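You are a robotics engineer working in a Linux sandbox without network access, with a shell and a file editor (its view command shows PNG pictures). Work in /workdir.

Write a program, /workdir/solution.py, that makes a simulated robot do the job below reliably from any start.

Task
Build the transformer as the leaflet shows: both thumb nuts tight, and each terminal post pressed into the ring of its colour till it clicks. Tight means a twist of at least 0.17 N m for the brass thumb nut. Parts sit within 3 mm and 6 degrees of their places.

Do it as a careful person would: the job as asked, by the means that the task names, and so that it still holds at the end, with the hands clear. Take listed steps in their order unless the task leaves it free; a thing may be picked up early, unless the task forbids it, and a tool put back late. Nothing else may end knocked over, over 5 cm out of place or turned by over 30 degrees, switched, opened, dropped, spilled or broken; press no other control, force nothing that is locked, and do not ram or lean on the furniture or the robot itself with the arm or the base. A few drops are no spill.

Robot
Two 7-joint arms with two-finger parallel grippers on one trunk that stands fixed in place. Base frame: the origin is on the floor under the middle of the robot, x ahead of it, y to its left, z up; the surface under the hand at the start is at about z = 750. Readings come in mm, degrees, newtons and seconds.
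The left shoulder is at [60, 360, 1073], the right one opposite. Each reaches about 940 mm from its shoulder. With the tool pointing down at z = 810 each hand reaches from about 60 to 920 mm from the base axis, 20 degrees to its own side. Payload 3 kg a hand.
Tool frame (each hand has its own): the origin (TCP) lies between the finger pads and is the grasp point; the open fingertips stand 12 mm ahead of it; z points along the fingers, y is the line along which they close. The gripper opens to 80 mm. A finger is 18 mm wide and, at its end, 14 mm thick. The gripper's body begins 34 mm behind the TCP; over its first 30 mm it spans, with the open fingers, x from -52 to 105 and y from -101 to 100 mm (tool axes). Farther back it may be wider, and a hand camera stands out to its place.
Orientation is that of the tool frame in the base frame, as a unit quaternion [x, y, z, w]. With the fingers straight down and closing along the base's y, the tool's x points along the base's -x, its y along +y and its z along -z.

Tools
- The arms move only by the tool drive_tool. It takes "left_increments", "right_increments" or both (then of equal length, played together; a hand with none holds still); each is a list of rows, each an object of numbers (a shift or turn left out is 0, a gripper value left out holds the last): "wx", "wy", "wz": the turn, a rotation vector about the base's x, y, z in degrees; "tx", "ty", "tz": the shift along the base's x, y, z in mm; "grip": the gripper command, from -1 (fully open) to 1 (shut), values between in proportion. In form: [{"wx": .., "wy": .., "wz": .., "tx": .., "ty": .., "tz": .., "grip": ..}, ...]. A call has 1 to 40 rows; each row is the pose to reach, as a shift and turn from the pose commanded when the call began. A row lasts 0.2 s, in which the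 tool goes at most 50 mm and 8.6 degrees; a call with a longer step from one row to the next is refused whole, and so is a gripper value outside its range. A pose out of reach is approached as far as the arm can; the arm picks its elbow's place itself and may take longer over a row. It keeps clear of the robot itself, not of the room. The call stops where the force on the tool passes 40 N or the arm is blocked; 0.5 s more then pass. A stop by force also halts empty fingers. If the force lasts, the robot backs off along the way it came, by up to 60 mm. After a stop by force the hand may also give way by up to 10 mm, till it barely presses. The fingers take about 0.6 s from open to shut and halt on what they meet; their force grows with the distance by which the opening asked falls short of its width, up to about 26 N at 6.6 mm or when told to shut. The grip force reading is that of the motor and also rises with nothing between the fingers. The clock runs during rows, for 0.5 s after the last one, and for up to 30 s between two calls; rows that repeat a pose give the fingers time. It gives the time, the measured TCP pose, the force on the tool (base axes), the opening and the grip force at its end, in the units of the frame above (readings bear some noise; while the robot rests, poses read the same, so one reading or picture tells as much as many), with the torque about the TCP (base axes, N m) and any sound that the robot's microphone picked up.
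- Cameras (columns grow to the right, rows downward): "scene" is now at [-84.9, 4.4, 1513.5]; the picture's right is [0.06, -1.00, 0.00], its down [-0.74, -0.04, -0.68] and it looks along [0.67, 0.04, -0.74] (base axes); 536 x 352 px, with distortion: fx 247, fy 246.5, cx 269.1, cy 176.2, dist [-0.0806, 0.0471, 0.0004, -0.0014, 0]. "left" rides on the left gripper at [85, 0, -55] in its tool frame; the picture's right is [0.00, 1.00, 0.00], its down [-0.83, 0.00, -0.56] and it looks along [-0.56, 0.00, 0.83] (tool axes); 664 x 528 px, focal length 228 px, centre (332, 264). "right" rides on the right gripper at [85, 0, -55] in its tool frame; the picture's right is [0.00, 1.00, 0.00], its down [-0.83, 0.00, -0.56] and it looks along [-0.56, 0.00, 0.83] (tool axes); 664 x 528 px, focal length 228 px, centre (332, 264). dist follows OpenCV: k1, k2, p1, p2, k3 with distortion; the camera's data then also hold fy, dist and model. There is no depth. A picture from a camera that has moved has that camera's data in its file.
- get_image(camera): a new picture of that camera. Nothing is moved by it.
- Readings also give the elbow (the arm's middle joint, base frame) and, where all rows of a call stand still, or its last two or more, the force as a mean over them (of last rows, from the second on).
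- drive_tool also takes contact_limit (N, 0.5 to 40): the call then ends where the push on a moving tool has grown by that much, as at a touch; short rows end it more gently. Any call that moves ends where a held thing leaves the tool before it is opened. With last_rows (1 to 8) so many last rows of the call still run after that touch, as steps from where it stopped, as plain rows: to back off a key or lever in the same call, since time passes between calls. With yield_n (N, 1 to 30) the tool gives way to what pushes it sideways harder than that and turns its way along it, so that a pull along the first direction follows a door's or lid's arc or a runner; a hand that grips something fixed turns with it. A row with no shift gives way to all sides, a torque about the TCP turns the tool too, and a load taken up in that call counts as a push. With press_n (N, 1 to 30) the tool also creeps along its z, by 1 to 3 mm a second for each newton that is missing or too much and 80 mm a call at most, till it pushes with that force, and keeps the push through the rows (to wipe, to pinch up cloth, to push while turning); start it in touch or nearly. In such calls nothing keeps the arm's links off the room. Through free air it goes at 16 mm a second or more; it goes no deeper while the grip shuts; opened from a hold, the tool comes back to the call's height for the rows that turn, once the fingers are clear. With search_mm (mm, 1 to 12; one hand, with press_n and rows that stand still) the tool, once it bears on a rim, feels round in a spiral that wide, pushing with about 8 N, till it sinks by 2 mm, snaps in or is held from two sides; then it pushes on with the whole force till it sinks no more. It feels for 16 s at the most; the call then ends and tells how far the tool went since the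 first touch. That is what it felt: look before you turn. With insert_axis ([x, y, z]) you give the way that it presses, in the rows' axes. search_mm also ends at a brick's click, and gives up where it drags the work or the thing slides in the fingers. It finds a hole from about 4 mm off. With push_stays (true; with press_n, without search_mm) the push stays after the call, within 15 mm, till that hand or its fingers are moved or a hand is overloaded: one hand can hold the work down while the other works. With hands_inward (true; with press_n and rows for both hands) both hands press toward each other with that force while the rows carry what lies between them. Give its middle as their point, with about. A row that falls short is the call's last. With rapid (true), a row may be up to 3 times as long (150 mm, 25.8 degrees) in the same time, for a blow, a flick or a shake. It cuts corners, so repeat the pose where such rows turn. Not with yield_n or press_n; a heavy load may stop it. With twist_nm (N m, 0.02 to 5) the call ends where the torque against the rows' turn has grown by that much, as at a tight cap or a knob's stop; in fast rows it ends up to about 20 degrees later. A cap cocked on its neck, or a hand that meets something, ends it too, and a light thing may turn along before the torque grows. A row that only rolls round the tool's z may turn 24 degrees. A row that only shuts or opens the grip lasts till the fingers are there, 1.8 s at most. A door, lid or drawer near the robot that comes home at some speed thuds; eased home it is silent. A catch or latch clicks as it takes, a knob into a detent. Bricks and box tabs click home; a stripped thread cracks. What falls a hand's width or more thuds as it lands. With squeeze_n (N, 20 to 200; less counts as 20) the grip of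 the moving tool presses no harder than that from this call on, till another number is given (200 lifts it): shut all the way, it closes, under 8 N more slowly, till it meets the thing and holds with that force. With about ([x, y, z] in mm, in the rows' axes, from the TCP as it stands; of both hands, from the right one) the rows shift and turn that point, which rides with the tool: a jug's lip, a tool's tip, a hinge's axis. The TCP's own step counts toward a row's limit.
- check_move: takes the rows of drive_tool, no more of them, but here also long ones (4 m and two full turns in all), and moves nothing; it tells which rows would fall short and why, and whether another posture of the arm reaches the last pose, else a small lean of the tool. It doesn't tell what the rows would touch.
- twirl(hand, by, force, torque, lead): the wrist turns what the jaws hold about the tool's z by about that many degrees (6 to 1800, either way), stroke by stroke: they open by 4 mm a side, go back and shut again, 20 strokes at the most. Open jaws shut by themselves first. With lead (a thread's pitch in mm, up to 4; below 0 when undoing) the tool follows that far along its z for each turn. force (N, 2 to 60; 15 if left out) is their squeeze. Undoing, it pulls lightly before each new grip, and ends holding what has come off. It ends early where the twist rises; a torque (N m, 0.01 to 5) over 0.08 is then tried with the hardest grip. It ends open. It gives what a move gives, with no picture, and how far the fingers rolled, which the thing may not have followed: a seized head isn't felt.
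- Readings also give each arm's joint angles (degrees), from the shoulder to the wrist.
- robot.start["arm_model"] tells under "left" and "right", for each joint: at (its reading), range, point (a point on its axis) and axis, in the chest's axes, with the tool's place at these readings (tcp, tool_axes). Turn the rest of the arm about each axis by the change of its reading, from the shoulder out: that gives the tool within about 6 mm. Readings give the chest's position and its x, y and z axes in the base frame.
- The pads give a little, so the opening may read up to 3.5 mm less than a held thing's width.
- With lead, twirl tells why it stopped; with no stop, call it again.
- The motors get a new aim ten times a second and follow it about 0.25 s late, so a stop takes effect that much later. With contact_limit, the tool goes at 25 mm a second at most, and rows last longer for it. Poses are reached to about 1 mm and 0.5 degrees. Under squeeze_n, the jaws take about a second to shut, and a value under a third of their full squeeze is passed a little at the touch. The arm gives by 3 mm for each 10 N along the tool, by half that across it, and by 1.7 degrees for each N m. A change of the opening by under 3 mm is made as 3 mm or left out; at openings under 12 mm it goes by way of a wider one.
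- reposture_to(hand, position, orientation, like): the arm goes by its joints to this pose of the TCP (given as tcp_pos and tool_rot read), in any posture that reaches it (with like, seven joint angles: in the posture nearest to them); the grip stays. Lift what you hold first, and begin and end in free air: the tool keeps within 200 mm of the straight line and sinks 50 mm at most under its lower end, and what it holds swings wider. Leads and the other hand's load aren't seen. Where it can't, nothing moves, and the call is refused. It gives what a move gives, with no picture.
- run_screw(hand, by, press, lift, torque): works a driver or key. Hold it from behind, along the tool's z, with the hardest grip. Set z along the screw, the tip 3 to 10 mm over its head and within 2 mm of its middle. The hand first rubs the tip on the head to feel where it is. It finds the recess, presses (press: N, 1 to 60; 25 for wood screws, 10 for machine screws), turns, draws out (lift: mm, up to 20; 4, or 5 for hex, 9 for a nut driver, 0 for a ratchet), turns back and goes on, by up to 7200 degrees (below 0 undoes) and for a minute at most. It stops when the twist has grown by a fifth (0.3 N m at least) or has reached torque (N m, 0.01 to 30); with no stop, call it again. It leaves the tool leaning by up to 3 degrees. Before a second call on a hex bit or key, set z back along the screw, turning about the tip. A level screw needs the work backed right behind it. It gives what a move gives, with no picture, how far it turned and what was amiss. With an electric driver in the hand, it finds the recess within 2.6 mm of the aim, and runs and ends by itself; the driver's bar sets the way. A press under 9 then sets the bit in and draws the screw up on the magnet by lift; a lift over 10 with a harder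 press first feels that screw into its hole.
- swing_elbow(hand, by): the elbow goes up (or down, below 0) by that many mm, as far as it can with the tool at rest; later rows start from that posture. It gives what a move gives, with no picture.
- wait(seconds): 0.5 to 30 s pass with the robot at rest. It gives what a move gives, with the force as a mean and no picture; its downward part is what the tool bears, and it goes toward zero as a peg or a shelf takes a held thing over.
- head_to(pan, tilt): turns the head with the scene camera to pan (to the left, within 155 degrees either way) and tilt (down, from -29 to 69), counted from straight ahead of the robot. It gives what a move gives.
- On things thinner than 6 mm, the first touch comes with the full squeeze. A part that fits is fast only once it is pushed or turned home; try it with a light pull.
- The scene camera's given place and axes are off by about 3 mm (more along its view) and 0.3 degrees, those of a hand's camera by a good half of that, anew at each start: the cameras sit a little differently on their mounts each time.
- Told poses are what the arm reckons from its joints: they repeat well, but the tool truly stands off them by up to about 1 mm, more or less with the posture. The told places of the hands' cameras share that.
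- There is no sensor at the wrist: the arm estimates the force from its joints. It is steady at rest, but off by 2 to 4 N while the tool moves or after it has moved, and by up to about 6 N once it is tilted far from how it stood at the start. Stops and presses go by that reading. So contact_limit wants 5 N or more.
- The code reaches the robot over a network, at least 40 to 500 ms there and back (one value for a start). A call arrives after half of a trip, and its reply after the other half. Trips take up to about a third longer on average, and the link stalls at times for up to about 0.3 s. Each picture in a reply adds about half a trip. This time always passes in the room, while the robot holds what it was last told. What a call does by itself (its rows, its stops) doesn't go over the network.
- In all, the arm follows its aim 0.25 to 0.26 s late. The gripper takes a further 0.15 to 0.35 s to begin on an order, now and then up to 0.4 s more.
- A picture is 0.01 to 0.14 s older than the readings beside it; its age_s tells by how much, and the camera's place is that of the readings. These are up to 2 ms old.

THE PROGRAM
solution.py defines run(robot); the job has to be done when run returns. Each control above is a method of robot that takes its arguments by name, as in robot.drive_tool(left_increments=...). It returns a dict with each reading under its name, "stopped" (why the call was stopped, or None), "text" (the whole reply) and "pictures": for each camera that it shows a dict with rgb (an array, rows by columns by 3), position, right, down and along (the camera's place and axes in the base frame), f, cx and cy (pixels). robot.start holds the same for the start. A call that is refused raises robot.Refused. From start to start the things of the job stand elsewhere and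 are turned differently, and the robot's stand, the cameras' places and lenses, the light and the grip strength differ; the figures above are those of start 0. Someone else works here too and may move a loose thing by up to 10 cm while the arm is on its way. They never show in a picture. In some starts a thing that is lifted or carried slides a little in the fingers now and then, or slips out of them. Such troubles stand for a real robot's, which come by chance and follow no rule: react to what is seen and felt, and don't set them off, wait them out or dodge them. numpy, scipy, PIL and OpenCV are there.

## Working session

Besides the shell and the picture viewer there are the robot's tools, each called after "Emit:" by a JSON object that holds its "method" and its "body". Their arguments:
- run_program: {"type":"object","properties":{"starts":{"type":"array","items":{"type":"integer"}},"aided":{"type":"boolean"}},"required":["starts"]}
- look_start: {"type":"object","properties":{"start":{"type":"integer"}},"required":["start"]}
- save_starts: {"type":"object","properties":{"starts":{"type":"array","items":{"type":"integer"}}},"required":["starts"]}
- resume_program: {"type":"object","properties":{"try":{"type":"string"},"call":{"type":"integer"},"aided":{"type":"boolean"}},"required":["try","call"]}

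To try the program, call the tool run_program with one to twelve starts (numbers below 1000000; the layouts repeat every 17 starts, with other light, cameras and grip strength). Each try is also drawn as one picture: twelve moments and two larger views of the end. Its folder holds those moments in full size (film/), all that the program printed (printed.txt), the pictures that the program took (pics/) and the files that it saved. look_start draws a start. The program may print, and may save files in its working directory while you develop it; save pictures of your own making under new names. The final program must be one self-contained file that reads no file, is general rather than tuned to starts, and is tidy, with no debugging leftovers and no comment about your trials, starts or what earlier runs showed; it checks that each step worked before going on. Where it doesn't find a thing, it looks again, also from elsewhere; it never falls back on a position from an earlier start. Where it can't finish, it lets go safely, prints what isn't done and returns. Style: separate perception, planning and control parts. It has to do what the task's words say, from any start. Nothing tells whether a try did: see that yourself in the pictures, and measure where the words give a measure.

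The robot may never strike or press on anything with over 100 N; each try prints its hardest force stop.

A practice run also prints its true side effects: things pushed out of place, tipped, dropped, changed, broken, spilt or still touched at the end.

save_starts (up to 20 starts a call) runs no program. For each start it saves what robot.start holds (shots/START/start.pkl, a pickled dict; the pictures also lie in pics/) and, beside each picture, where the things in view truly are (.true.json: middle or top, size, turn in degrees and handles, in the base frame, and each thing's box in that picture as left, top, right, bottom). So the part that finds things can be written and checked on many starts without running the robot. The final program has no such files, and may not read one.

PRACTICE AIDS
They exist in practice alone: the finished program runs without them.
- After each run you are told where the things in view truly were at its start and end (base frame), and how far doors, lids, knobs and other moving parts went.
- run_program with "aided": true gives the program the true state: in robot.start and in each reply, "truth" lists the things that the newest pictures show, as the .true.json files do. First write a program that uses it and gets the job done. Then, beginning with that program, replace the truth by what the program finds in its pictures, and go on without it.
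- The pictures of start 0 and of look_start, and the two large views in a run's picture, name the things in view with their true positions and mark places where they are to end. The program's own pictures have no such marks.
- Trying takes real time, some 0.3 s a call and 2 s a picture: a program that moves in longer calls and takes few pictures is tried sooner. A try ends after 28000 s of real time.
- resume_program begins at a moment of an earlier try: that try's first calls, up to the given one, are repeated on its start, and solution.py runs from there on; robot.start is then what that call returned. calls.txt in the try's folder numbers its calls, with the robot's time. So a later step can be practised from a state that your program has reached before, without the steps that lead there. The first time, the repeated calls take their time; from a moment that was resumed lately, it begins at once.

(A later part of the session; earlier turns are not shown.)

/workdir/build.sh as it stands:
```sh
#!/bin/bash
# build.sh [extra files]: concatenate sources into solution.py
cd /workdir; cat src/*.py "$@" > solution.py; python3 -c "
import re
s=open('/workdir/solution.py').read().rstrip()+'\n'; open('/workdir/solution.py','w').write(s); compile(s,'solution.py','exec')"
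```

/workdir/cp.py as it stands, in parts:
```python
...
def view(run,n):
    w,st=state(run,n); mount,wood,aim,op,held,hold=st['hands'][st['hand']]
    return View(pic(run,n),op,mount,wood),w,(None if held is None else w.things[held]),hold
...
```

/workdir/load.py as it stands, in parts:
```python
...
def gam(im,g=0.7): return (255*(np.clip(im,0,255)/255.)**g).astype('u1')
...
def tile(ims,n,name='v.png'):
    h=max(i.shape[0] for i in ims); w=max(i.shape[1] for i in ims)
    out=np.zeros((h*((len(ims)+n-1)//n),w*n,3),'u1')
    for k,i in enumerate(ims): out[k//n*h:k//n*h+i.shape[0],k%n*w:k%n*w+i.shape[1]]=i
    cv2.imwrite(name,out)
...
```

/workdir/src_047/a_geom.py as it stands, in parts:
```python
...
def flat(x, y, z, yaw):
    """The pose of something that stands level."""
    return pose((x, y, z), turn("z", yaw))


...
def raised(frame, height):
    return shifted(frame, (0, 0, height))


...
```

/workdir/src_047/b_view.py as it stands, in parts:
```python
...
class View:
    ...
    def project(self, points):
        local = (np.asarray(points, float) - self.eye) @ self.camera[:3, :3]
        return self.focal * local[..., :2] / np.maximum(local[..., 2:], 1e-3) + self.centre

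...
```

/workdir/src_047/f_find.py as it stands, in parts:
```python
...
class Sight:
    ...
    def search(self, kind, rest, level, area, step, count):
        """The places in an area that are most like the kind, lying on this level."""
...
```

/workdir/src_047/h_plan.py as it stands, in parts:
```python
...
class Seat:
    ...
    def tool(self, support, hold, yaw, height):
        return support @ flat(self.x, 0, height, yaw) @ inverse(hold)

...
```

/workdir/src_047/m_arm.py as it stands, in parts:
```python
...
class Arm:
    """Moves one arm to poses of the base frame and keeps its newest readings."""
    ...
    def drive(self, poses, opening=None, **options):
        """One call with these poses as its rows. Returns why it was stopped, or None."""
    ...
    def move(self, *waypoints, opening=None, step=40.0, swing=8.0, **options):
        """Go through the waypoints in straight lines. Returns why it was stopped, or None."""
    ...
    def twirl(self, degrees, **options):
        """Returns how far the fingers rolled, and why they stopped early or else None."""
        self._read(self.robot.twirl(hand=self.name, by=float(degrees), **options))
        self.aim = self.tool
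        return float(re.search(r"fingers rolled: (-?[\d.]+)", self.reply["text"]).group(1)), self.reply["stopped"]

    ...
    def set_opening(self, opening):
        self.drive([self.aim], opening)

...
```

```bash
cd /workdir; for r in runs/049_*; do echo "== $r $(grep -E "TROUBLE" $r/log.txt | sed -e 's/TROUBLE //' -e 's/the [a-z]* arm was stopped: stopped in row [0-9]* ([a-z]* hand): //' | cut -c1-45 | sort | uniq -c | tr -s ' ' | tr '\n' ';')"; done; n=$(grep -n "ADVANCE.*green post" runs/049_start1787/log.txt | head -1 | cut -d: -f1); tail -n +$n runs/049_start1787/log.txt | grep -vE "image|^ block|follow rack" | cut -c1-190 | head -48;  tail -n +$n runs/049_start1787/log.txt | grep -E "perched|TAKE|TROUBLE|follow green" | cut -c1-130 | head -40
```

```text
== runs/049_start1784 
== runs/049_start1785  1 the held thing left the tool; the commanded p;
== runs/049_start1786 
== runs/049_start1787  3 the green post is not where it was; 3 the held thing left the tool; the commanded p; 1 the nut does not come tight; 11 there is no way to get at a green post;
== runs/049_start1788  4 the held thing left the tool; the commanded p;
== runs/049_start1789  2 the nut does not find its rod;
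== runs/049_start1790 
== runs/049_start1791  1 the held thing left the tool; the commanded p; 1 the nut does not come tight; 1 the nut does not find its rod; 1 the right arm has no clear way;
== runs/049_start1792  1 the held thing left the tool; the commanded p;
== runs/049_start1793  1 the jaws read 0 mm on the copper coil; 2 the right arm has no clear way; 2 the yoke goes on at one end only;
== runs/049_start1794 
== runs/049_start1795  3 the held thing left the tool; the commanded p;
ADVANCE after #648 the green post
  #650 t1763 l 27r  [ 470.   520.3 1070.1] F [-0.2 -1.2  0. ] op 0.0 J -12 -19 -9 139 -3 60 -19 
TAKE right green post [738.7 -94.2 750. ] -167.1 yaw0 l-15 s0 r0 a0 g7 
  #652 t1770 r 24r  [740.4 -93.5 820.8] F [-0.5 -0.6 -1.3] op 28.6 J 4 67 32 54 -28 81 18 
 follow green post 50 True q0.77 [738.2 -94.7 750. ] -169.3 rest0
  #654 t1771 r 2r  [739.6 -94.3 796.1] F [-0.2  0.9 -1.3] op 28.6 J 4 69 32 53 -27 79 20 
  #655 t1773 r 6r {'contact_limit': 14.0} [739.2 -94.2 765.6] F [ 1.2  0.4 -0.2] op 28.6 J 6 73 31 51 -28 77 19 
 settled err [0.1 0.3 0.2] off [0. 0. 0.]
  #656 t1774 r 1r  [739.1 -94.1 765.5] F [ 1.3  0.4 -0.4] op 13.7 J 6 73 31 51 -28 77 19 
DOWN [490.   0. 750.] -90.0
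  #658 t1780 r 19r  [490.1   0.7 796. ] F [ 0.8  1.6 -0.9] op 14.0 J -1 45 46 112 -53 58 -13 
  #659 t1782 r 6r {'contact_limit': 14.0} [490.3   1.  766.3] F [ 0.2  0.4 -0.1] op 14.0 J 1 48 43 111 -55 56 -12 
  #660 t1783 r 1r  [490.3   0.8 766. ] F [-0.3  0.6  0.4] op 28.8 J 1 48 43 111 -55 56 -12 
  #661 t1784 r 4r  [489.8   1.3 821.3] F [ 1.4  0.4 -0.8] op 28.8 J -2 42 48 113 -50 59 -15 
 follow green post 50 True q0.75 [490.3  -0.6 750. ] -88.2 rest0
ADVANCE after #662 the green post
TAKE right green post [490.3  -0.6 750. ] -88.2 yaw180 l-50.0 s0.0 r0.0 a0.0 g7.0 
  #664 t1790 r 22r  [490.4  -2.6 870.1] F [-0.5  1.4 -1.2] op 28.8 J -26 38 59 130 36 26 64 
  #665 t1792 r 5r  [490.7  -3.7 820.8] F [-1.2  1.8 -0.3] op 28.8 J -29 53 64 133 48 3 55 
  #666 t1794 r swing_elbow {'by': 200} [490.4  -2.4 821.4] F [-1.4  1.5  0.1] op 28.8 J 17 27 16 128 92 36 34 
 follow green post 50 True q0.84 [490.3   0.  750. ] -92.5 rest0
  #668 t1796 r 2r  [490.5  -3.3 795.6] F [-3.4  1.4  1.8] op 28.8 J 17 31 17 127 100 33 28 
  #669 t1798 r 6r {'contact_limit': 14.0} [490.6  -3.2 766. ] F [-1.1  2.9  1.9] op 28.8 J 17 36 16 124 103 33 24 
 settled err [ 0.4 -0.6 -0.1] off [0. 0. 0.]
  #670 t1799 r 1r  [490.5  -3.2 766.1] F [-0.2  1.4  1.4] op 13.7 J 17 36 16 124 103 33 24 
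OVER x22.0 yaw210
  #672 t1806 r 27r  [576.2  -5.1 885.3] F [-0.2  0.6 -1.5] op 0.0 J 16 25 18 120 -5 23 -17 STOP stopped in row 25 (right hand): the held thing left the tool heard: thud
TROUBLE the right arm was stopped: stopped in row 25 (right hand): the held thing left the tool; the commanded pose is now the measured one
CLEAR [576.2  -5.1 885.3]
  #673 t1807 r 1r  [576.   -5.  885.2] F [ 0.3  0.8 -1.5] op 0.0 J 16 25 18 120 -5 23 -17 
  #674 t1808 r 1r  [576.   -5.  885.2] F [ 0.3  0.8 -1.5] op 28.0 J 16 25 18 120 -5 23 -17 
  #675 t1810 r 6r  [576.4  -5.3 940.7] F [ 0.2  1.2 -1.8] op 28.0 J 14 19 20 120 -2 30 -19 
  #677 t1816 r 28r  [ 469.3 -519.5 1070.2] F [ 1.9  0.4 -0.9] op 28.0 J -16 -19 -6 139 -2 60 -20 
  #679 t1824 l 28r  [535.7  -5.1 959.9] F [-0.2  0.4 -1.1] op 79.5 J 20 17 18 115 -7 49 42 
 review missing ['green post'] 
  #682 t1827 l 6r  [606.  105.2 960.3] F [-0.3 -1.3 -2.2] op 79.5 J 11 17 14 114 -5 50 28 
 review missing ['green post'] 
  #685 t1834 l 23r  [ 470.1  520.3 1070.6] F [ 0.1 -0.3  0.9] op 79.5 J -13 -19 -8 139 -3 60 -19 
  #687 t1840 r 23r  [ 605.8 -114.9  959.9] F [0.7 0.3 1. ] op 79.8 J 10 16 15 115 -6 50 28 
 review missing ['green post'] 
ADVANCE after #688 the green post
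  #690 t1848 r 23r  [ 469.8 -520.  1069.8] F [ 0.8  0.7 -0.7] op 79.8 J -14 -18 -6 139 -2 60 -19 
  #691 t1850 l 3r  [430.2 470.1 980.2] F [-0.6 -0.9  1.1] op 79.5 J -12 -21 -5 155 -2 45 -15 
  #693 t1852 l 7r  [690.5 470.3 980.4] F [-2.4  0.1 -0.5] op 79.5 J -8 21 -2 104 1 55 -11 
  #695 t1854 l 7r  [670.6 200.6 979.7] F [0.1 1.3 0.3] op 79.5 J 10 19 5 106 -2 54 16 
  #697 t1856 l 6r  [429.7 200.1 980.1] F [ 1.2 -0.6  0.2] op 79.5 J 14 -18 10 152 4 45 20 
  #699 t1860 l 9r  [ 470.1  519.2 1070.2] F [-0.8 -2.2 -1.1] op 79.5 J -4 -19 -17 139 -6 60 -16 
  #700 t1862 r 5r  [ 429.1 -349.6  979.9] F [ 1.7  0.2 -1.9] op 79.8 J -6 -24 9 158 5 46 -2 
TAKE right green post [738.7 -94.2 750. ] -167.1 yaw0 l-15 s0 r0 a0 g7 
 follow green post 50 True q0.77 [738.2 -94.7 750. ] -169.3 rest0
 follow green post 50 True q0.75 [490.3  -0.6 750. ] -88.2 rest0
TAKE right green post [490.3  -0.6 750. ] -88.2 yaw180 l-50.0 s0.0 r0.0 a0.0 g7.0 
 follow green post 50 True q0.84 [490.3   0.  750. ] -92.5 rest0
TROUBLE the right arm was stopped: stopped in row 25 (right hand): the held thing left the tool; the commanded pose is now the mea
 perched green post q0.60 [616.9  79.6 763.2] -108.5
TROUBLE there is no way to get at a green post
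 perched green post q0.62 [615.6  80.3 763.2] -101.2
TROUBLE there is no way to get at a green post
 perched green post q0.62 [615.8  80.  763.2] -104.2
TROUBLE there is no way to get at a green post
 perched green post q0.39 [626.5  17.6 905.2] -132.7
TAKE left green post [619.7  10.2 898. ] -132.7 yaw0 l0 s0 r0 a0 g7 
 follow green post 50 False q0.39 [619.7  10.2 898. ] -132.7 rest0
 follow green post 220 False q0.39 [619.7  10.2 898. ] -132.7 rest0
TROUBLE the green post is not where it was
 perched green post q0.48 [680.9 -16.7 849.2] -125.4
TAKE right green post [675.1 -24.9 842. ] -125.4 yaw270 l-15 s28 r0 a0 g7 
 follow green post 50 False q0.48 [675.1 -24.9 842. ] -125.4 rest0
 follow green post 220 False q0.48 [675.1 -24.9 842. ] -125.4 rest0
TROUBLE the green post is not where it was
 perched green post q0.39 [641.3   8.8 883.2] -92.3
TROUBLE there is no way to get at a green post
 perched green post q0.39 None
TROUBLE there is no way to get at a green post
 perched green post q0.39 None
TROUBLE there is no way to get at a green post
 perched green post q0.39 None
TROUBLE there is no way to get at a green post
 perched green post q0.39 None
TROUBLE there is no way to get at a green post
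 perched green post q0.45 [631.4  15.7 903.2] -143.4
TAKE right green post [623.3   9.7 896. ] -143.4 yaw0 l0 s0 r0 a0 g7 
 follow green post 50 False q0.45 [623.3   9.7 896. ] -143.4 rest0
 follow green post 220 False q0.45 [623.3   9.7 896. ] -143.4 rest0
TROUBLE the green post is not where it was
 perched green post q0.45 None
TROUBLE there is no way to get at a green post
 perched green post q0.45 None
```

```bash
cd /workdir && grep -B6 "perched green post q0.6" runs/049_start1787/log.txt | grep -E "image|perched"; OMP_NUM_THREADS=1 python3 - <<'E'
from cp import *
ims=[]
for n in (680,683,688):
    try:
        v,w,_,_=view('049_start1787',n)
    except Exception as e: print(n,e); continue
    c=v.project(np.array([620,60,790.]))
    x,y=map(int,c); im=v.rgb[max(y-70,0):y+70,max(x-80,0):x+80,::-1]
    ims.append(cv2.resize(gam(im),None,fx=3,fy=3,interpolation=cv2.INTER_CUBIC)[::-1,::-1])
tile(ims,3)
E
```

```text
  #721 image right
 perched green post q0.60 [616.9  79.6 763.2] -108.5
  #766 image right
 perched green post q0.62 [615.6  80.3 763.2] -101.2
  #811 image right
 perched green post q0.62 [615.8  80.  763.2] -104.2
```

View /workdir/v.png

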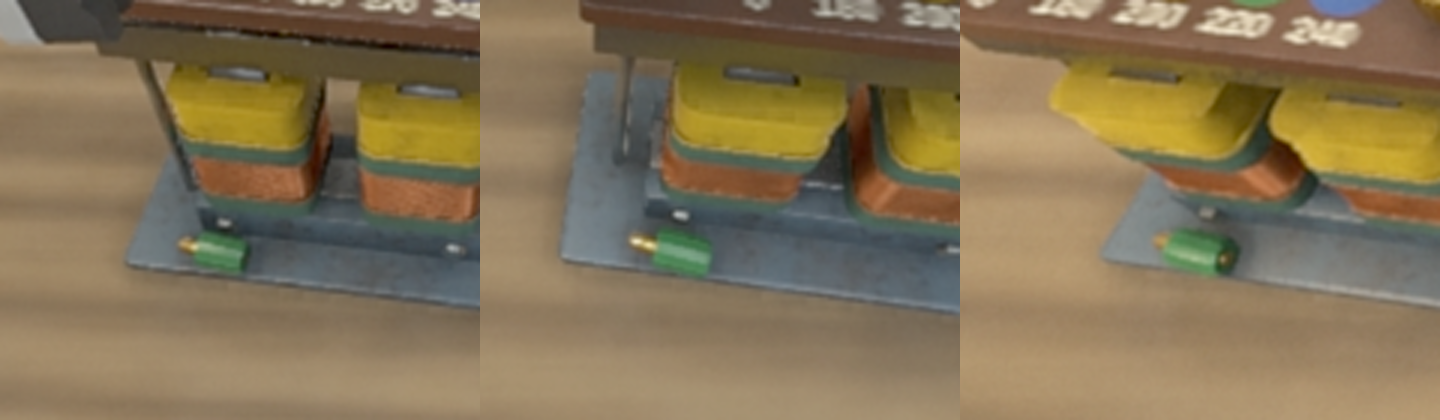

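```bash
cd /workdir && for r in 1787 1791; do echo "=== $r"; grep -E "TIGHTEN|twirl|search_mm|^ height 1[34]|TROUBLE the nut|ADVANCE.*nut|resists" runs/049_start$r/log.txt | sed -n '/ADVANCE.*nut/,$p' | sed -e "s/J [-0-9 ]*//" -e "s/F \[[^]]*\]//" -e "s/'//g" | cut -c1-200 | uniq | awk '/resists/{printf "%s", substr($2,1,1); next}{print}' | head -34 | cut -c1-175; done
```

```text
=== 1787
ADVANCE after #351 the left nut at 133 mm
  #370 t669 r 2r {press_n: 8, search_mm: 2} [655.3  92.5 904. ]  op 23.8 STOP stopped in row 2 (right hand): it sank and bears again, or is held from two sides the right tool 
 height 139.4 (seat 133.0 entry 141.0)
  #371 t732 r twirl {by: 1800.0, force: 15, torque: 0.15, lead: 1.0} [654.8  92.3 901.9]  op 37.8 fingers rolled: 1020.0 strokes: 7
  #372 t793 r twirl {by: 852.0, force: 15, torque: 0.15, lead: 1.0} [654.6  92.5 899. ]  op 37.8 fingers rolled: 852.0 strokes: 6
ADVANCE after #374 the right nut at 133 mm
  #389 t827 l 2r {press_n: 8, search_mm: 2} [636.7 -58.7 905.5]  op 23.8 STOP stopped in row 2 (left hand): it sank and bears again, or is held from two sides the left tool we
 height 139.2 (seat 133.0 entry 141.0)
  #390 t891 l twirl {by: 1800.0, force: 15, torque: 0.15, lead: 1.0} [636.2 -57.7 903.4]  op 37.8 fingers rolled: 1100.0 strokes: 7
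  #391 t952 l twirl {by: 772.0, force: 15, torque: 0.15, lead: 1.0} [636.2 -57.9 902.3]  op 37.8 fingers rolled: 772.0 strokes: 6
TIGHTEN left 76.0 225 fully=0
  #401 t1004 l twirl {by: 900.0, force: 15, torque: 0.07, lead: 1.0} [636.5 -58.  897.5]  op 38.4 STOP the twist at the wrist rose to the torque asked for fingers rolled: 303.
TIGHTEN left -76.0 240 fully=1
  #409 t1023 l twirl {by: 180.0, force: 60, torque: 0.6} [653.5  93.8 898.5]  op 38.1 fingers rolled: 180.0 strokes: 2
F  #414 t1047 l twirl {by: 180.0, force: 60, torque: 0.6} [655.2  92.7 899. ]  op 37.8 fingers rolled: 180.0 strokes: 2
F  #419 t1073 l twirl {by: 180.0, force: 60, torque: 0.6} [654.2  93.1 899.4]  op 38.1 fingers rolled: 180.0 strokes: 2
T  #424 t1095 l twirl {by: 180.0, force: 60, torque: 0.6} [654.8  92.9 900. ]  op 37.8 fingers rolled: 180.0 strokes: 2
F  #429 t1120 l twirl {by: 180.0, force: 60, torque: 0.6} [654.8  93.1 900.2]  op 37.8 fingers rolled: 180.0 strokes: 2
T  #434 t1143 l twirl {by: 180.0, force: 60, torque: 0.6} [655.1  92.7 900.3]  op 38.4 fingers rolled: 180.0 strokes: 2
TTIGHTEN left 76.0 225 fully=1
  #446 t1168 l twirl {by: 180.0, force: 60, torque: 0.6} [635.7 -57.6 899. ]  op 37.8 fingers rolled: 180.0 strokes: 2
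F  #451 t1202 l twirl {by: 180.0, force: 60, torque: 0.6} [635.8 -57.7 900. ]  op 37.8 fingers rolled: 180.0 strokes: 3
F  #456 t1225 l twirl {by: 180.0, force: 60, torque: 0.6} [635.5 -57.6 900.2]  op 38.1 fingers rolled: 180.0 strokes: 2
T  #461 t1248 l twirl {by: 180.0, force: 60, torque: 0.6} [635.3 -57.8 900. ]  op 37.8 fingers rolled: 180.0 strokes: 2
F  #466 t1273 l twirl {by: 180.0, force: 60, torque: 0.6} [635.4 -57.8 900.6]  op 37.8 fingers rolled: 180.0 strokes: 2
T  #471 t1295 l twirl {by: 180.0, force: 60, torque: 0.6} [635.2 -57.6 901.2]  op 38.1 fingers rolled: 180.0 strokes: 2
F  #476 t1326 l twirl {by: 180.0, force: 60, torque: 0.6} [635.2 -56.5 901.3]  op 37.8 fingers rolled: 180.0 strokes: 3
F  #481 t1360 l twirl {by: 180.0, force: 60, torque: 0.6} [635.1 -57.  903.2]  op 37.8 fingers rolled: 180.0 strokes: 3
T  #486 t1382 l twirl {by: 180.0, force: 60, torque: 0.6} [634.6 -57.2 903.7]  op 37.8 fingers rolled: 180.0 strokes: 2
F  #491 t1406 l twirl {by: 180.0, force: 60, torque: 0.6} [636.8 -57.8 903.8]  op 36.4 fingers rolled: 180.0 strokes: 2
F  #496 t1431 l twirl {by: 180.0, force: 60, torque: 0.6} [635.4 -57.8 904.2]  op 37.5 fingers rolled: 180.0 strokes: 2
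T  #501 t1454 l twirl {by: 180.0, force: 60, torque: 0.6} [635.8 -57.5 904.1]  op 37.8 fingers rolled: 180.0 strokes: 2
FTROUBLE the nut does not come tight
TIGHTEN left 76.0 225 fully=1
=== 1791
ADVANCE after #355 the left nut at 133 mm
  #375 t670 r 2r {press_n: 8, search_mm: 2} [655.1 -65.8 902.6]  op 23.9 STOP stopped in row 2 (right hand): it sank and bears again, or is held from two sides the right tool 
 height 136.2 (seat 133.0 entry 141.0)
TROUBLE the nut does not find its rod
ADVANCE after #389 the left nut at 133 mm
  #404 t722 r 2r {press_n: 8, search_mm: 2} [656.9 -64.5 902.8]  op 23.6 STOP stopped in row 2 (right hand): it sank and bears again, or is held from two sides the right tool 
 height 137.6 (seat 133.0 entry 141.0)
  #405 t782 r twirl {by: 1800.0, force: 15, torque: 0.15, lead: 1.0} [655.9 -65.8 900.4]  op 37.8 fingers rolled: 861.0 strokes: 7
  #406 t843 r twirl {by: 1011.0, force: 15, torque: 0.15, lead: 1.0} [656.  -65.4 898.3]  op 37.8 fingers rolled: 900.0 strokes: 6
  #407 t864 r twirl {by: 111.0, force: 15, torque: 0.15, lead: 1.0} [656.  -65.  897.8]  op 37.8 fingers rolled: 111.0 strokes: 2
ADVANCE after #409 the right nut at 133 mm
  #422 t890 r 2r {press_n: 8, search_mm: 2} [ 655.3 -218.3  903.9]  op 23.9 STOP stopped in row 2 (right hand): it sank and bears again, or is held from two sides the right to
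 height 138.6 (seat 133.0 entry 141.0)
  #423 t954 r twirl {by: 1800.0, force: 15, torque: 0.15, lead: 1.0} [ 656.5 -218.   901.5]  op 37.8 fingers rolled: 1050.0 strokes: 7
  #424 t1015 r twirl {by: 822.0, force: 15, torque: 0.15, lead: 1.0} [ 656.7 -218.   898.6]  op 37.8 fingers rolled: 822.0 strokes: 6
TIGHTEN right 76.0 300 fully=0
  #432 t1052 r twirl {by: 900.0, force: 15, torque: 0.07, lead: 1.0} [ 656.4 -217.8  897.9]  op 38.4 STOP the twist at the wrist rose to the torque asked for fingers rolled: 2
TIGHTEN right -76.0 315 fully=1
  #440 t1079 r twirl {by: 180.0, force: 60, torque: 0.6} [655.5 -65.6 897.6]  op 38.4 fingers rolled: 180.0 strokes: 3
F  #445 t1104 r twirl {by: 180.0, force: 60, torque: 0.6} [655.7 -65.5 897.1]  op 37.8 fingers rolled: 180.0 strokes: 3
F  #450 t1131 r twirl {by: 180.0, force: 60, torque: 0.6} [655.4 -65.6 897.5]  op 38.1 fingers rolled: 180.0 strokes: 3
F  #455 t1158 r twirl {by: 180.0, force: 60, torque: 0.6} [655.2 -65.9 897.5]  op 38.4 fingers rolled: 180.0 strokes: 3
T  #460 t1172 r twirl {by: 180.0, force: 60, torque: 0.6} [655.4 -66.5 897.5]  op 37.8 fingers rolled: 180.0 strokes: 2
F  #465 t1205 r twirl {by: 180.0, force: 60, torque: 0.6} [655.6 -66.  897.5]  op 38.1 fingers rolled: 180.0 strokes: 3
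T  #470 t1235 r twirl {by: 180.0, force: 60, torque: 0.6} [654.1 -65.2 896.9]  op 38.1 fingers rolled: 180.0 strokes: 3
F  #475 t1258 r twirl {by: 180.0, force: 60, torque: 0.6} [654.4 -65.8 897.8]  op 37.8 fingers rolled: 180.0 strokes: 2
F  #480 t1283 r twirl {by: 180.0, force: 60, torque: 0.6} [654.7 -65.2 897.4]  op 38.1 fingers rolled: 180.0 strokes: 2
T  #485 t1305 r twirl {by: 180.0, force: 60, torque: 0.6} [654.8 -65.9 897.6]  op 38.1 fingers rolled: 180.0 strokes: 2
F  #490 t1330 r twirl {by: 180.0, force: 60, torque: 0.6} [654.6 -65.5 897.5]  op 37.8 fingers rolled: 180.0 strokes: 2
F  #495 t1355 r twirl {by: 180.0, force: 60, torque: 0.6} [654.6 -65.3 897.7]  op 38.1 fingers rolled: 180.0 strokes: 2
TTROUBLE the nut does not come tight
TIGHTEN left -76.0 210 fully=1
  #513 t1391 l twirl {by: 180.0, force: 60, torque: 0.6} [654.5 -65.6 899. ]  op 38.4 fingers rolled: 180.0 strokes: 2
T  #518 t1421 l twirl {by: 180.0, force: 60, torque: 0.6} [653.8 -65.5 899.7]  op 37.8 fingers rolled: 180.0 strokes: 3
```

```bash
cd /workdir && cat > t92.py <<'E'
import re,glob
for r in sorted(glob.glob('runs/04[4569]_start*/log.txt')):
    s=open(r).read()
    out=[]
    for part in s.split('TIGHTEN ')[1:]:
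        if 'fully=1' in part.split('\n')[0]:
            out.append(part[0]+':'+''.join(m[0] for m in re.findall(r'resists (\w+)',part)))
    print(r.split('/')[1][-4:],' '.join(out),end=' | ')
E
python3 t92.py; echo; grep -l "twist_nm" *.py | head; grep -n "moment" *.py | cut -c1-140 | head
```

```text
1751 r:FTT r:FTT | 1752 l:FTFTT l:FTFFTT | 1753 l:FTT l:TT | 1754 r:TFTT r:FTT | 1755 l:FTT r:TT | 1757 r:FFTT r:TT | 1758 r:FTT r:TFTT | 1759 r:FTT r:TT | 1760  | 1761 r:TT r:TT | 1762 r:TT r:FTT | 1763 r:FTT r:FFTT | 1764 l:FTT l:TT | 1765 r:FTT r:TT | 1766 r:FTT r:TT | 1767 r:FFTT r:TT | 1768 r:TT r:TFTFTT | 1769 l:TT l:TT | 1770 l:FTT l:TT | 1771 r:FFTFFTFTFTT r:TT | 1772 l:TT r:TFTT | 1773 r:TT r:TT | 1774 r:FFTT r:FFTFTT | 1775 r:TT r:TT | 1776 r:FTT r:TT | 1777 r:FTT r:TT | 1778 r:FTT r:FTFTT | 1779 r:TT r:TT | 1780 r:FTFTT r:FFFTT | 1781 l:FTT l:TT | 1782 r:FTFTFTT r:TT | 1783 r:FFTT r:TT | 1784 r:FFTT r:FTFFTT | 1785 r:FTT r:TT | 1786 l:FTT l:TT | 1787 l:FFTFTT l:FFTFTFFTFFTF l:TT | 1788 r:FTT r:TT | 1789 l:FTT r:TFTT | 1790 r:TT r:TFTT | 1791 r:FFFTFTFFTFFT l:TT r:FFFTFTT | 1792 r:FTT r:TFTFTT | 1793 r:FTT r:TT | 1794 r:FTT r:TT | 1795 r:FFTT r:TT | 
solution.py
x4.py
x4.py:10:        print(tag, round(heading(arm.tool[:, 0]), 1), r['right_moment'][2], r['right_opening'], r['right_finger_force'], tr, (r['st
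x4.py:14:            arm.drive([arm.aim]); ms.append(arm.reply['right_moment'][2])
x4.py:28:        roll(3, 1); ms.append(arm.reply['right_moment'][2])
xcommon.py:5:    print(tag,'t',a.reply['time'],p,'F',a.force,'M',a.reply[a.name+'_moment'],'op',a.opening,(a.reply['stopped'] or '')[15:75],
```

```bash
cd /workdir && cat x4.py; grep -l "def probe\|roll(3, 1)" runs/*/solution.py; for f in $(grep -l "roll(3, 1)" runs/*/solution.py); do echo $f; head -c 3500 $(dirname $f)/printed.txt; done
```

```text
def run(robot):
    np.set_printoptions(precision=3, suppress=True)
    arm = Arm(robot, "right")
    log = open('log.txt', 'w')
    def say(tag):
        r = arm.reply
        tr = [(t['yaw']) for t in r.get('truth', []) if 'nut' in t['name'] and t['centre'][1] > 100]
        print(tag, round(heading(arm.tool[:, 0]), 1), r['right_moment'][2], r['right_opening'], r['right_finger_force'], tr, (r['stopped'] or '')[:90], r.get('heard', ''), file=log, flush=True)
    def mean(tag, n=24):
        ms = []
        for _ in range(n):
            arm.drive([arm.aim]); ms.append(arm.reply['right_moment'][2])
        print(tag, 'mean %.3f first %.3f last %.3f sd %.3f' % (np.mean(ms), np.mean(ms[:n // 2]), np.mean(ms[n // 2:]), np.std(ms)), file=log)
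    def roll(total, step, **o):
        arm.drive([arm.aim @ pose(rotation=turn('z', k)) for k in np.arange(1, round(total / step) + 1) * step], **o)
    mean('open')
    roll(5, 1); mean('open after +5')
    roll(-5, -1); mean('open after -5')
    roll(-100, -20)
    for t in (0.08, 0.14):
        roll(20, 1, twist_nm=t); say(f'free {t}')
    roll(-40, -20)
    arm.set_opening(0); say('shut'); mean('shut')
    ms = []
    for _ in range(20):
        roll(3, 1); ms.append(arm.reply['right_moment'][2])
    print('slipping', np.mean(ms[2:]), ms, file=log); say('slipped'); mean('after slip')
    for t in (0.10, 0.15, 0.20, 0.25, 0.35):
        arm.set_opening(38); roll(-10, -10); arm.set_opening(0)
        say('  before'); roll(20, 1, twist_nm=t); say(f'twist {t}')
    for t in (0.35, 0.6):
        r = arm.twirl(200, force=60, torque=t, lead=1); say(f'twirl {t} {r}')
        print([l for l in arm.reply['text'].split('\n') if not re.match('left|right|chest|head', l)], file=log)
runs/017_start0/solution.py
runs/017_start0/solution.py
```

```bash
cd /workdir && cut -c1-260 runs/017_start0/log.txt; cat x5.py | head -50; ls runs | grep -E "^01[5-9]"
```

```text
open mean -0.064 first -0.064 last -0.064 sd 0.005
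open after +5 mean -0.050 first -0.047 last -0.054 sd 0.006
open after -5 mean -0.105 first -0.104 last -0.105 sd 0.006
free 0.08 -29.7 -0.06 41.0 0.1 [68.0] stopped in row 11 (right hand): the torque grew by the amount asked; the commanded pose is 
free 0.14 -49.7 -0.22 41.0 0.0 [68.0]  
shut -9.6 -0.13 23.6 26.2 [68.0]  
shut mean -0.087 first -0.081 last -0.092 sd 0.015
slipping -0.06944444444444445 [0.15, 0.07, -0.01, -0.02, 0.04, -0.06, -0.07, -0.08, -0.22, -0.02, 0.03, -0.01, 0.0, 0.08, -0.07, -0.13, -0.21, -0.18, -0.25, -0.07]
slipped -69.4 -0.07 23.6 26.1 [64.0]  
after slip mean -0.180 first -0.172 last -0.188 sd 0.035
  before -59.6 -0.07 24.1 26.0 [64.0]  
twist 0.1 -60.1 -0.29 24.1 25.6 [64.0] stopped in row 2 (right hand): the torque grew by the amount asked; the commanded pose is  
  before -49.9 -0.13 24.1 26.2 [65.0]  
twist 0.15 -50.1 -0.16 24.1 25.6 [64.0] stopped in row 2 (right hand): the torque grew by the amount asked; the commanded pose is  
  before -40.2 -0.22 23.6 25.9 [64.0]  
twist 0.2 -41.4 -0.29 23.6 26.2 [64.0] stopped in row 3 (right hand): the torque grew by the amount asked; the commanded pose is  
  before -31.1 -0.19 24.1 26.1 [64.0]  
twist 0.25 -44.4 -0.28 23.6 26.5 [64.0] stopped in row 15 (right hand): the torque grew by the amount asked; the commanded pose is 
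  before -34.1 -0.26 24.0 25.6 [64.0]  
twist 0.35 -43.8 -0.2 23.6 26.2 [63.0] stopped in row 12 (right hand): the torque grew by the amount asked; the commanded pose is 
twirl 0.35 (200.0, None) 116.5 -0.25 37.1 0.1 [63.0]  
['time: 1326.1', 'fingers rolled: 200.0', 'strokes: 2']
twirl 0.6 (200.0, None) -83.7 -0.16 38.2 0.0 [62.0]  
['time: 1355.3', 'fingers rolled: 200.0', 'strokes: 3']

np.set_printoptions(precision=1, suppress=True, linewidth=200)
def run(robot):
    R=Arm(robot,'right'); L=Arm(robot,'left')
    L.go_through(pose((470,520,1070),hand_down(180)))
    def yoke():
        t=[t for t in robot.get_image(camera='scene')['truth']+robot.get_image(camera='right')['truth'] if 'yoke' in t['name']][0]
        print('yoke',np.array(t['centre']),t['yaw'],t.get('tilt')); return flat(*t['centre'][:2],750,wrap(t['yaw']+90,180)-90)
    R.go_through(pose((480,-150,1000),hand_down(180)),opening=0)
    Y=yoke()
    for along,hy,lean,force,shift,sw,mode in ((70,270,15,10,(0,30),0,'press'),(70,180,-45,10,(40,-40),0,'press'),(70,200,-30,10,(-60,0),0,'press'),(40,240,-15,10,(20,40),0,'press')):
        rot=Y[:3,:3]@hand_down(hy,lean)
        low=abs(rot[2])@(9,14,12)
        t=pose(apply(Y,(along,0,16+low))-12*rot[:,2]*(1,1,0),rot)
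        R.go_through(raised(t,70)); R.go_through(raised(t,12)); R.feel_to(raised(t,-1),step=2)
        R.press(force); print('pressed',R.tool[:3,3]-t[:3,3],R.reply['right_contact_force'])
        a=R.tool; end=pose(a[:3,3]+Y[:3,:3]@(*shift,0),turn('z',sw)@a[:3,:3])
        if mode=='press': s=R.move(end,step=6,swing=3,press_n=force,insert_axis=[0,0,-1])
        else: s=R.move(end,step=6,swing=3)
        print('moved',s,R.tool[:3,3]-a[:3,3],R.reply['right_contact_force'])
        R.move(raised(R.aim,80),step=15); R.take_bearings()
        Y2=yoke(); print('  point moved',apply(inverse(Y),apply(Y2,(along,0,0)))-(along,0,0),'turn',heading((inverse(Y)@Y2)[:,0])); Y=Y2
015_start0
015_start2
015_start5
015_start9
016_start0
017_start0
018_start1
018_start12
018_start14
018_start3
018_start6
018_start7
019_start5
```

```bash
cd /workdir && grep -n -E "#43[2-9] |#44[0-4] " runs/049_start1791/log.txt | cut -c1-150; python3 - <<'E'
import pickle
S,_=pickle.load(open('/workdir/runs/049_start1791/states.pkl','rb')); print([k for k in S if 425<abs(k)<445])
E
sed -n '430,442p' runs/049_start1791/calls.txt
```

```text
617:  #432 t1052 r twirl {'by': 900.0, 'force': 15, 'torque': 0.07, 'lead': 1.0} [ 656.4 -217.8  897.9] F [ 0.6 -0.9  0.2] op 38.4 J 23 24 -10 113 6 4
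618:  #433 t1053 r 1r  [ 656.4 -217.8  897.8] F [ 0.6 -0.9  0.2] op 38.4 J 23 24 -10 113 6 43 22 
619:  #434 t1054 r 4r  [ 656.1 -217.5  953.5] F [ 0.2 -0.1  0.5] op 38.4 J 24 19 -11 112 4 50 23 
621:  #436 t1058 r 10r  [656.7 -65.2 953.5] F [-0.7 -0.3 -0.5] op 38.4 J 24 27 2 98 -1 55 -18 
622:  #437 image right
624:  #438 t1059 r 3r  [657.  -66.1 920.6] F [-0.7 -1.3  1.5] op 38.4 J 24 30 2 100 -2 51 -18 
625:  #439 t1061 r 5r {'contact_limit': 14.0} [657.2 -66.1 898.5] F [-0.6  0.3  0.5] op 38.4 J 24 32 2 100 -2 48 -18 
627:  #440 t1079 r twirl {'by': 180.0, 'force': 60, 'torque': 0.6} [655.5 -65.6 897.6] F [ 0.2 -1.3  1.8] op 38.4 J 22 32 5 100 -4 48 -16  fingers rol
628:  #441 t1080 r 2r  [655.7 -65.8 897.7] F [0.  0.6 0.8] op 38.4 J 20 32 7 100 -6 48 -30 
629:  #442 t1082 r 1r  [655.5 -65.8 897.7] F [-0.6  0.1  0.4] op 23.6 J 20 32 8 100 -6 48 -30 
630:  #443 t1084 r 8r {'twist_nm': 0.17} [655.5 -65.7 897.7] F [-0.9 -0.4  0.8] op 23.6 J 21 32 6 100 -5 48 -23 
631:  #444 t1085 r 1r  [655.5 -65.8 897.8] F [-0.3  0.2  0.2] op 38.8 J 21 32 6 100 -5 48 -22 
[429, 437]
430 1022.1 s drive_tool
431 1023.8 s drive_tool
432 1052.2 s twirl
433 1053.0 s drive_tool
434 1054.4 s drive_tool
435 1054.9 s check_move
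436 1057.5 s drive_tool
437 1057.6 s get_image
438 1059.0 s drive_tool
439 1060.6 s drive_tool
440 1079.2 s twirl
441 1080.3 s drive_tool
442 1081.6 s drive_tool
```

```bash
cd /workdir && cat > x9.py <<'E'

def run(robot):
    np.set_printoptions(precision=2, suppress=True)
    arm = Arm(robot, "right")
    log = open('log.txt', 'w', buffering=1)
    here = arm.tool
    def nut():
        tr = robot.get_image(camera='right')['truth'] + robot.get_image(camera='scene')['truth']
        return min((t for t in tr if 'nut' in t['name']), key=lambda t: norm(t['centre'] - here[:3, 3])), [t for t in tr if 'transformer core' in t['name']][0]
    def say(tag):
        r = arm.reply; n, c = nut()
        print(tag, 'nut', n['yaw'], 'core', c['yaw'], 'z', round(arm.tool[2, 3], 1), 'op', r['right_opening'], r['right_finger_force'], (r['stopped'] or '')[:70], file=log)
    def roll(total, step, **o):
        return arm.drive([arm.aim @ flat(0, 0, 0, k) for k in np.arange(1, round(total / step) + 1) * step], **o)
    def stroke(total, step, **o):
        arm.set_opening(39); arm.move(here @ flat(0, 0, 0, -total / 2)); arm.drive([arm.aim], 0, **{k: v for k, v in o.items() if k == 'squeeze_n'}); roll(total, step, **o)
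    print(nut()[0], file=log)
    for t in (0.03, 0.05, 0.07):
        r = arm.twirl(900, force=15, torque=t, lead=1); say(f'twirl {t} {r[0]}')
    arm.move(here)
    for k in range(3): stroke(30, 2, squeeze_n=20); say('20N slow')
    for k in range(3): stroke(30, 2, squeeze_n=200); say('26N slow')
    for k in range(3): stroke(60, 20); say('26N fast')
    arm.set_opening(39); arm.move(here)
    for k in range(4):
        r = arm.twirl(180, force=60, torque=0.6); say(f'hard twirl {r[0]}')
    for k in range(3): stroke(75, 25, rapid=True); say('26N rapid')
    for k in range(3):
        arm.set_opening(39); arm.move(here @ flat(0, 0, 0, -60))
        arm.drive([arm.aim @ flat(0, 0, 0, a) for a in range(15, 121, 15)], 0); say('shut while rolling')
    for k in range(2):
        arm.set_opening(39); arm.move(raised(here, 6)); arm.set_opening(0)
        fs = []
        for lim in (6, 9, 12, 15, 18, 22, 26):
            z = arm.tool[2, 3]; s = arm.move(raised(arm.aim, -9), step=1.5, contact_limit=lim)
            fs.append((lim, bool(s), round(z - arm.tool[2, 3], 1), arm.reply['right_contact_force'][2]))
            arm.set_opening(39); arm.move(raised(here, 6)); arm.set_opening(0)
        print(fs, file=log)
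    arm.set_opening(39); arm.move(raised(here, 60))
E
./build.sh x9.py
```

```text
(no output)
```

Emit:
{"method": "resume_program", "body": {"try": "runs/049_start1791", "call": 439, "aided": true}}

```text
start 1791: the program ran to its end; ended at 1390 s after 177 calls; force stops 1, the hardest at 40 N; side effects: none; picture: runs/050_start1791/film.png
truly, at the start (base frame, mm): transformer core middle [656.0, -142.0, 820.0], turned -89.0 degrees; green spacer middle [432.0, -55.0, 755.0], turned -94.0 degrees; green spacer middle [437.0, 70.0, 755.0], turned 139.0 degrees; bare copper coil middle [682.0, 22.0, 762.0], turned -94.0 degrees; bare copper coil middle [474.0, 252.0, 762.0], turned 156.0 degrees; green spacer middle [593.0, 127.0, 755.0], turned -38.0 degrees; green spacer middle [685.0, 99.0, 755.0], turned 57.0 degrees; taped coil middle [806.0, 171.0, 760.0], turned 138.0 degrees; taped coil middle [555.0, -62.0, 760.0], turned -81.0 degrees; core yoke middle [767.0, -81.0, 758.0], turned -78.0 degrees; porcelain sleeve middle [912.0, -364.0, 757.0], turned -83.0 degrees; porcelain sleeve middle [484.0, -132.0, 757.0], turned 139.0 degrees; terminal board middle [737.0, -351.0, 766.0], turned -79.0 degrees; brass thumb nut middle [429.0, -212.0, 757.0], turned -115.0 degrees; brass thumb nut middle [713.0, -552.0, 757.0], turned -132.0 degrees; green terminal post middle [656.0, -533.0, 757.0], turned 95.0 degrees
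truly, at the end (base frame, mm): transformer core middle [658.0, -142.0, 820.0], turned -88.0 degrees; green spacer middle [658.0, -107.0, 817.0], turned -178.0 degrees; green spacer middle [660.0, -177.0, 817.0], turned -88.0 degrees; bare copper coil middle [658.0, -107.0, 800.0], turned -178.0 degrees; bare copper coil middle [660.0, -177.0, 800.0], turned -88.0 degrees; green spacer middle [660.0, -177.0, 783.0], turned 92.0 degrees; green spacer middle [658.0, -107.0, 783.0], turned 92.0 degrees; taped coil middle [660.0, -176.0, 832.0], turned 2.0 degrees; taped coil middle [658.0, -107.0, 832.0], turned -178.0 degrees; core yoke middle [671.0, -1.0, 763.0], turned -71.0 degrees; porcelain sleeve middle [656.0, -66.0, 765.0], turned 61.0 degrees; terminal board middle [659.0, -142.0, 849.0], turned -88.0 degrees; brass thumb nut middle [661.0, -218.0, 890.0], turned -84.0 degrees; brass thumb nut middle [656.0, -66.0, 890.0], turned -56.0 degrees; black terminal post middle [570.0, -172.0, 757.0], turned 69.0 degrees; blue terminal post middle [506.0, -229.0, 757.0], turned -9.0 degrees
```

```bash
cd /workdir && cut -c1-260 runs/050_start1791/log.txt
```

```text
{'name': 'brass thumb nut', 'centre': [655.0, -66.0, 890.0], 'size': [25.0, 25.0, 14.0], 'yaw': 41.0, 'tilt': 0, 'foot_top_z': [883.0, 897.0]}
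twirl 0.03 64.0 nut -32.0 core -89.0 z 897.3 op 37.8 0.0 the twist at the wrist rose to the torque asked for
twirl 0.05 2.0 nut -36.0 core -89.0 z 897.3 op 37.8 0.1 the twist at the wrist rose to the torque asked for
twirl 0.07 1.0 nut -37.0 core -89.0 z 897.3 op 37.8 0.0 the twist at the wrist rose to the torque asked for
20N slow nut -48.0 core -89.0 z 897.1 op 24.2 18.2 
20N slow nut -56.0 core -89.0 z 897.3 op 24.5 18.7 
20N slow nut -56.0 core -89.0 z 897.0 op 24.5 17.9 
26N slow nut -58.0 core -89.0 z 897.3 op 24.2 24.0 
26N slow nut -57.0 core -89.0 z 897.1 op 24.2 24.0 
26N slow nut -57.0 core -89.0 z 897.1 op 24.2 24.2 
26N fast nut -57.0 core -89.0 z 897.4 op 23.9 23.8 
26N fast nut -57.0 core -89.0 z 897.6 op 23.9 23.9 
26N fast nut -57.0 core -89.0 z 897.6 op 23.9 24.1 
hard twirl 180.0 nut -57.0 core -89.0 z 897.5 op 37.8 0.1 
hard twirl 180.0 nut -57.0 core -89.0 z 897.6 op 37.8 0.1 
hard twirl 180.0 nut -57.0 core -89.0 z 897.6 op 37.8 0.0 
hard twirl 180.0 nut -57.0 core -89.0 z 897.5 op 37.8 0.0 
26N rapid nut -57.0 core -89.0 z 897.7 op 24.2 24.3 
26N rapid nut -57.0 core -89.0 z 897.7 op 24.2 24.1 
26N rapid nut -57.0 core -88.0 z 897.5 op 24.2 23.8 
shut while rolling nut -57.0 core -88.0 z 897.7 op 23.9 23.4 
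shut while rolling nut -57.0 core -88.0 z 897.7 op 23.9 23.4 
shut while rolling nut -57.0 core -88.0 z 897.7 op 23.9 23.7 
[(6, True, np.float64(0.0), 0.4), (9, True, np.float64(0.0), 0.6), (12, True, np.float64(0.4), 0.3), (15, False, np.float64(1.0), 15.3), (18, False, np.float64(1.1), 14.9), (22, False, np.float64(1.2), 14.3), (26, False, np.float64(0.7), 15.8)]
[(6, True, np.float64(0.0), 1.5), (9, True, np.float64(0.0), -1.0), (12, True, np.float64(0.3), 0.6), (15, False, np.float64(1.1), 13.9), (18, False, np.float64(1.0), 14.0), (22, False, np.float64(1.5), 15.0), (26, False, np.float64(1.1), 13.8)]
```

View /workdir/runs/050_start1791/film.png

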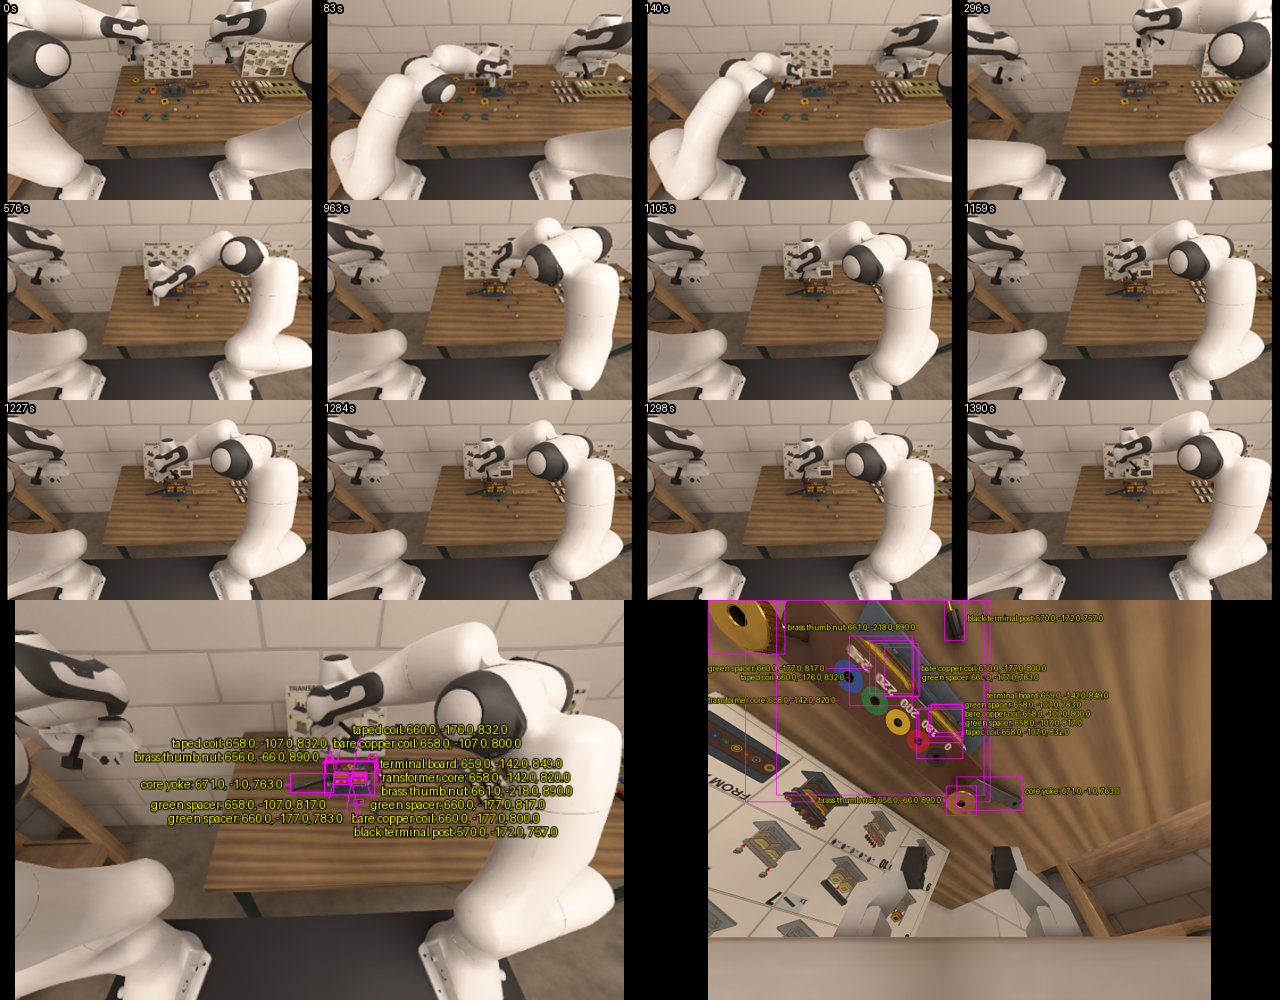

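```bash
cd /workdir && cat > x9.py <<'E'

def run(robot):
    arm = Arm(robot, "right")
    log = open('log.txt', 'w', buffering=1)
    here = arm.tool
    def nut():
        tr = robot.get_image(camera='right')['truth'] + robot.get_image(camera='scene')['truth']
        return min((t for t in tr if 'nut' in t['name']), key=lambda t: norm(t['centre'] - here[:3, 3]))['yaw']
    def test(total, swing, torque):
        arm.set_opening(39); arm.move(here @ flat(0, 0, 0, 5)); arm.move(here @ flat(0, 0, 0, -15)); arm.set_opening(0)
        s = arm.move(arm.aim @ flat(0, 0, 0, total), swing=swing, twist_nm=torque)
        return int(re.search(r'row (\d+)', s).group(1)) * swing if s and 'torque' in s else 0
    arm.twirl(-720, force=15, lead=-1); arm.set_opening(39); arm.move(here)
    print('loose', nut(), file=log)
    for way in ((8, 1, 0.17), (24, 1, 0.17), (24, 2, 0.17)):
        print(way, [test(*way) for _ in range(12)], nut(), file=log)
    arm.set_opening(39); arm.move(here)
    print(arm.twirl(900, force=15, torque=0.07, lead=1), nut(), file=log)
    for k in range(3): print(arm.twirl(180, force=60, torque=0.6), nut(), file=log)
    for way in ((8, 1, 0.17), (24, 1, 0.17), (24, 2, 0.17), (30, 2, 0.21), (30, 2, 0.25)):
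        print(way, [test(*way) for _ in range(14)], nut(), file=log)
    arm.set_opening(39); arm.move(raised(here, 60))
E
./build.sh x9.py
```

```text
(no output)
```

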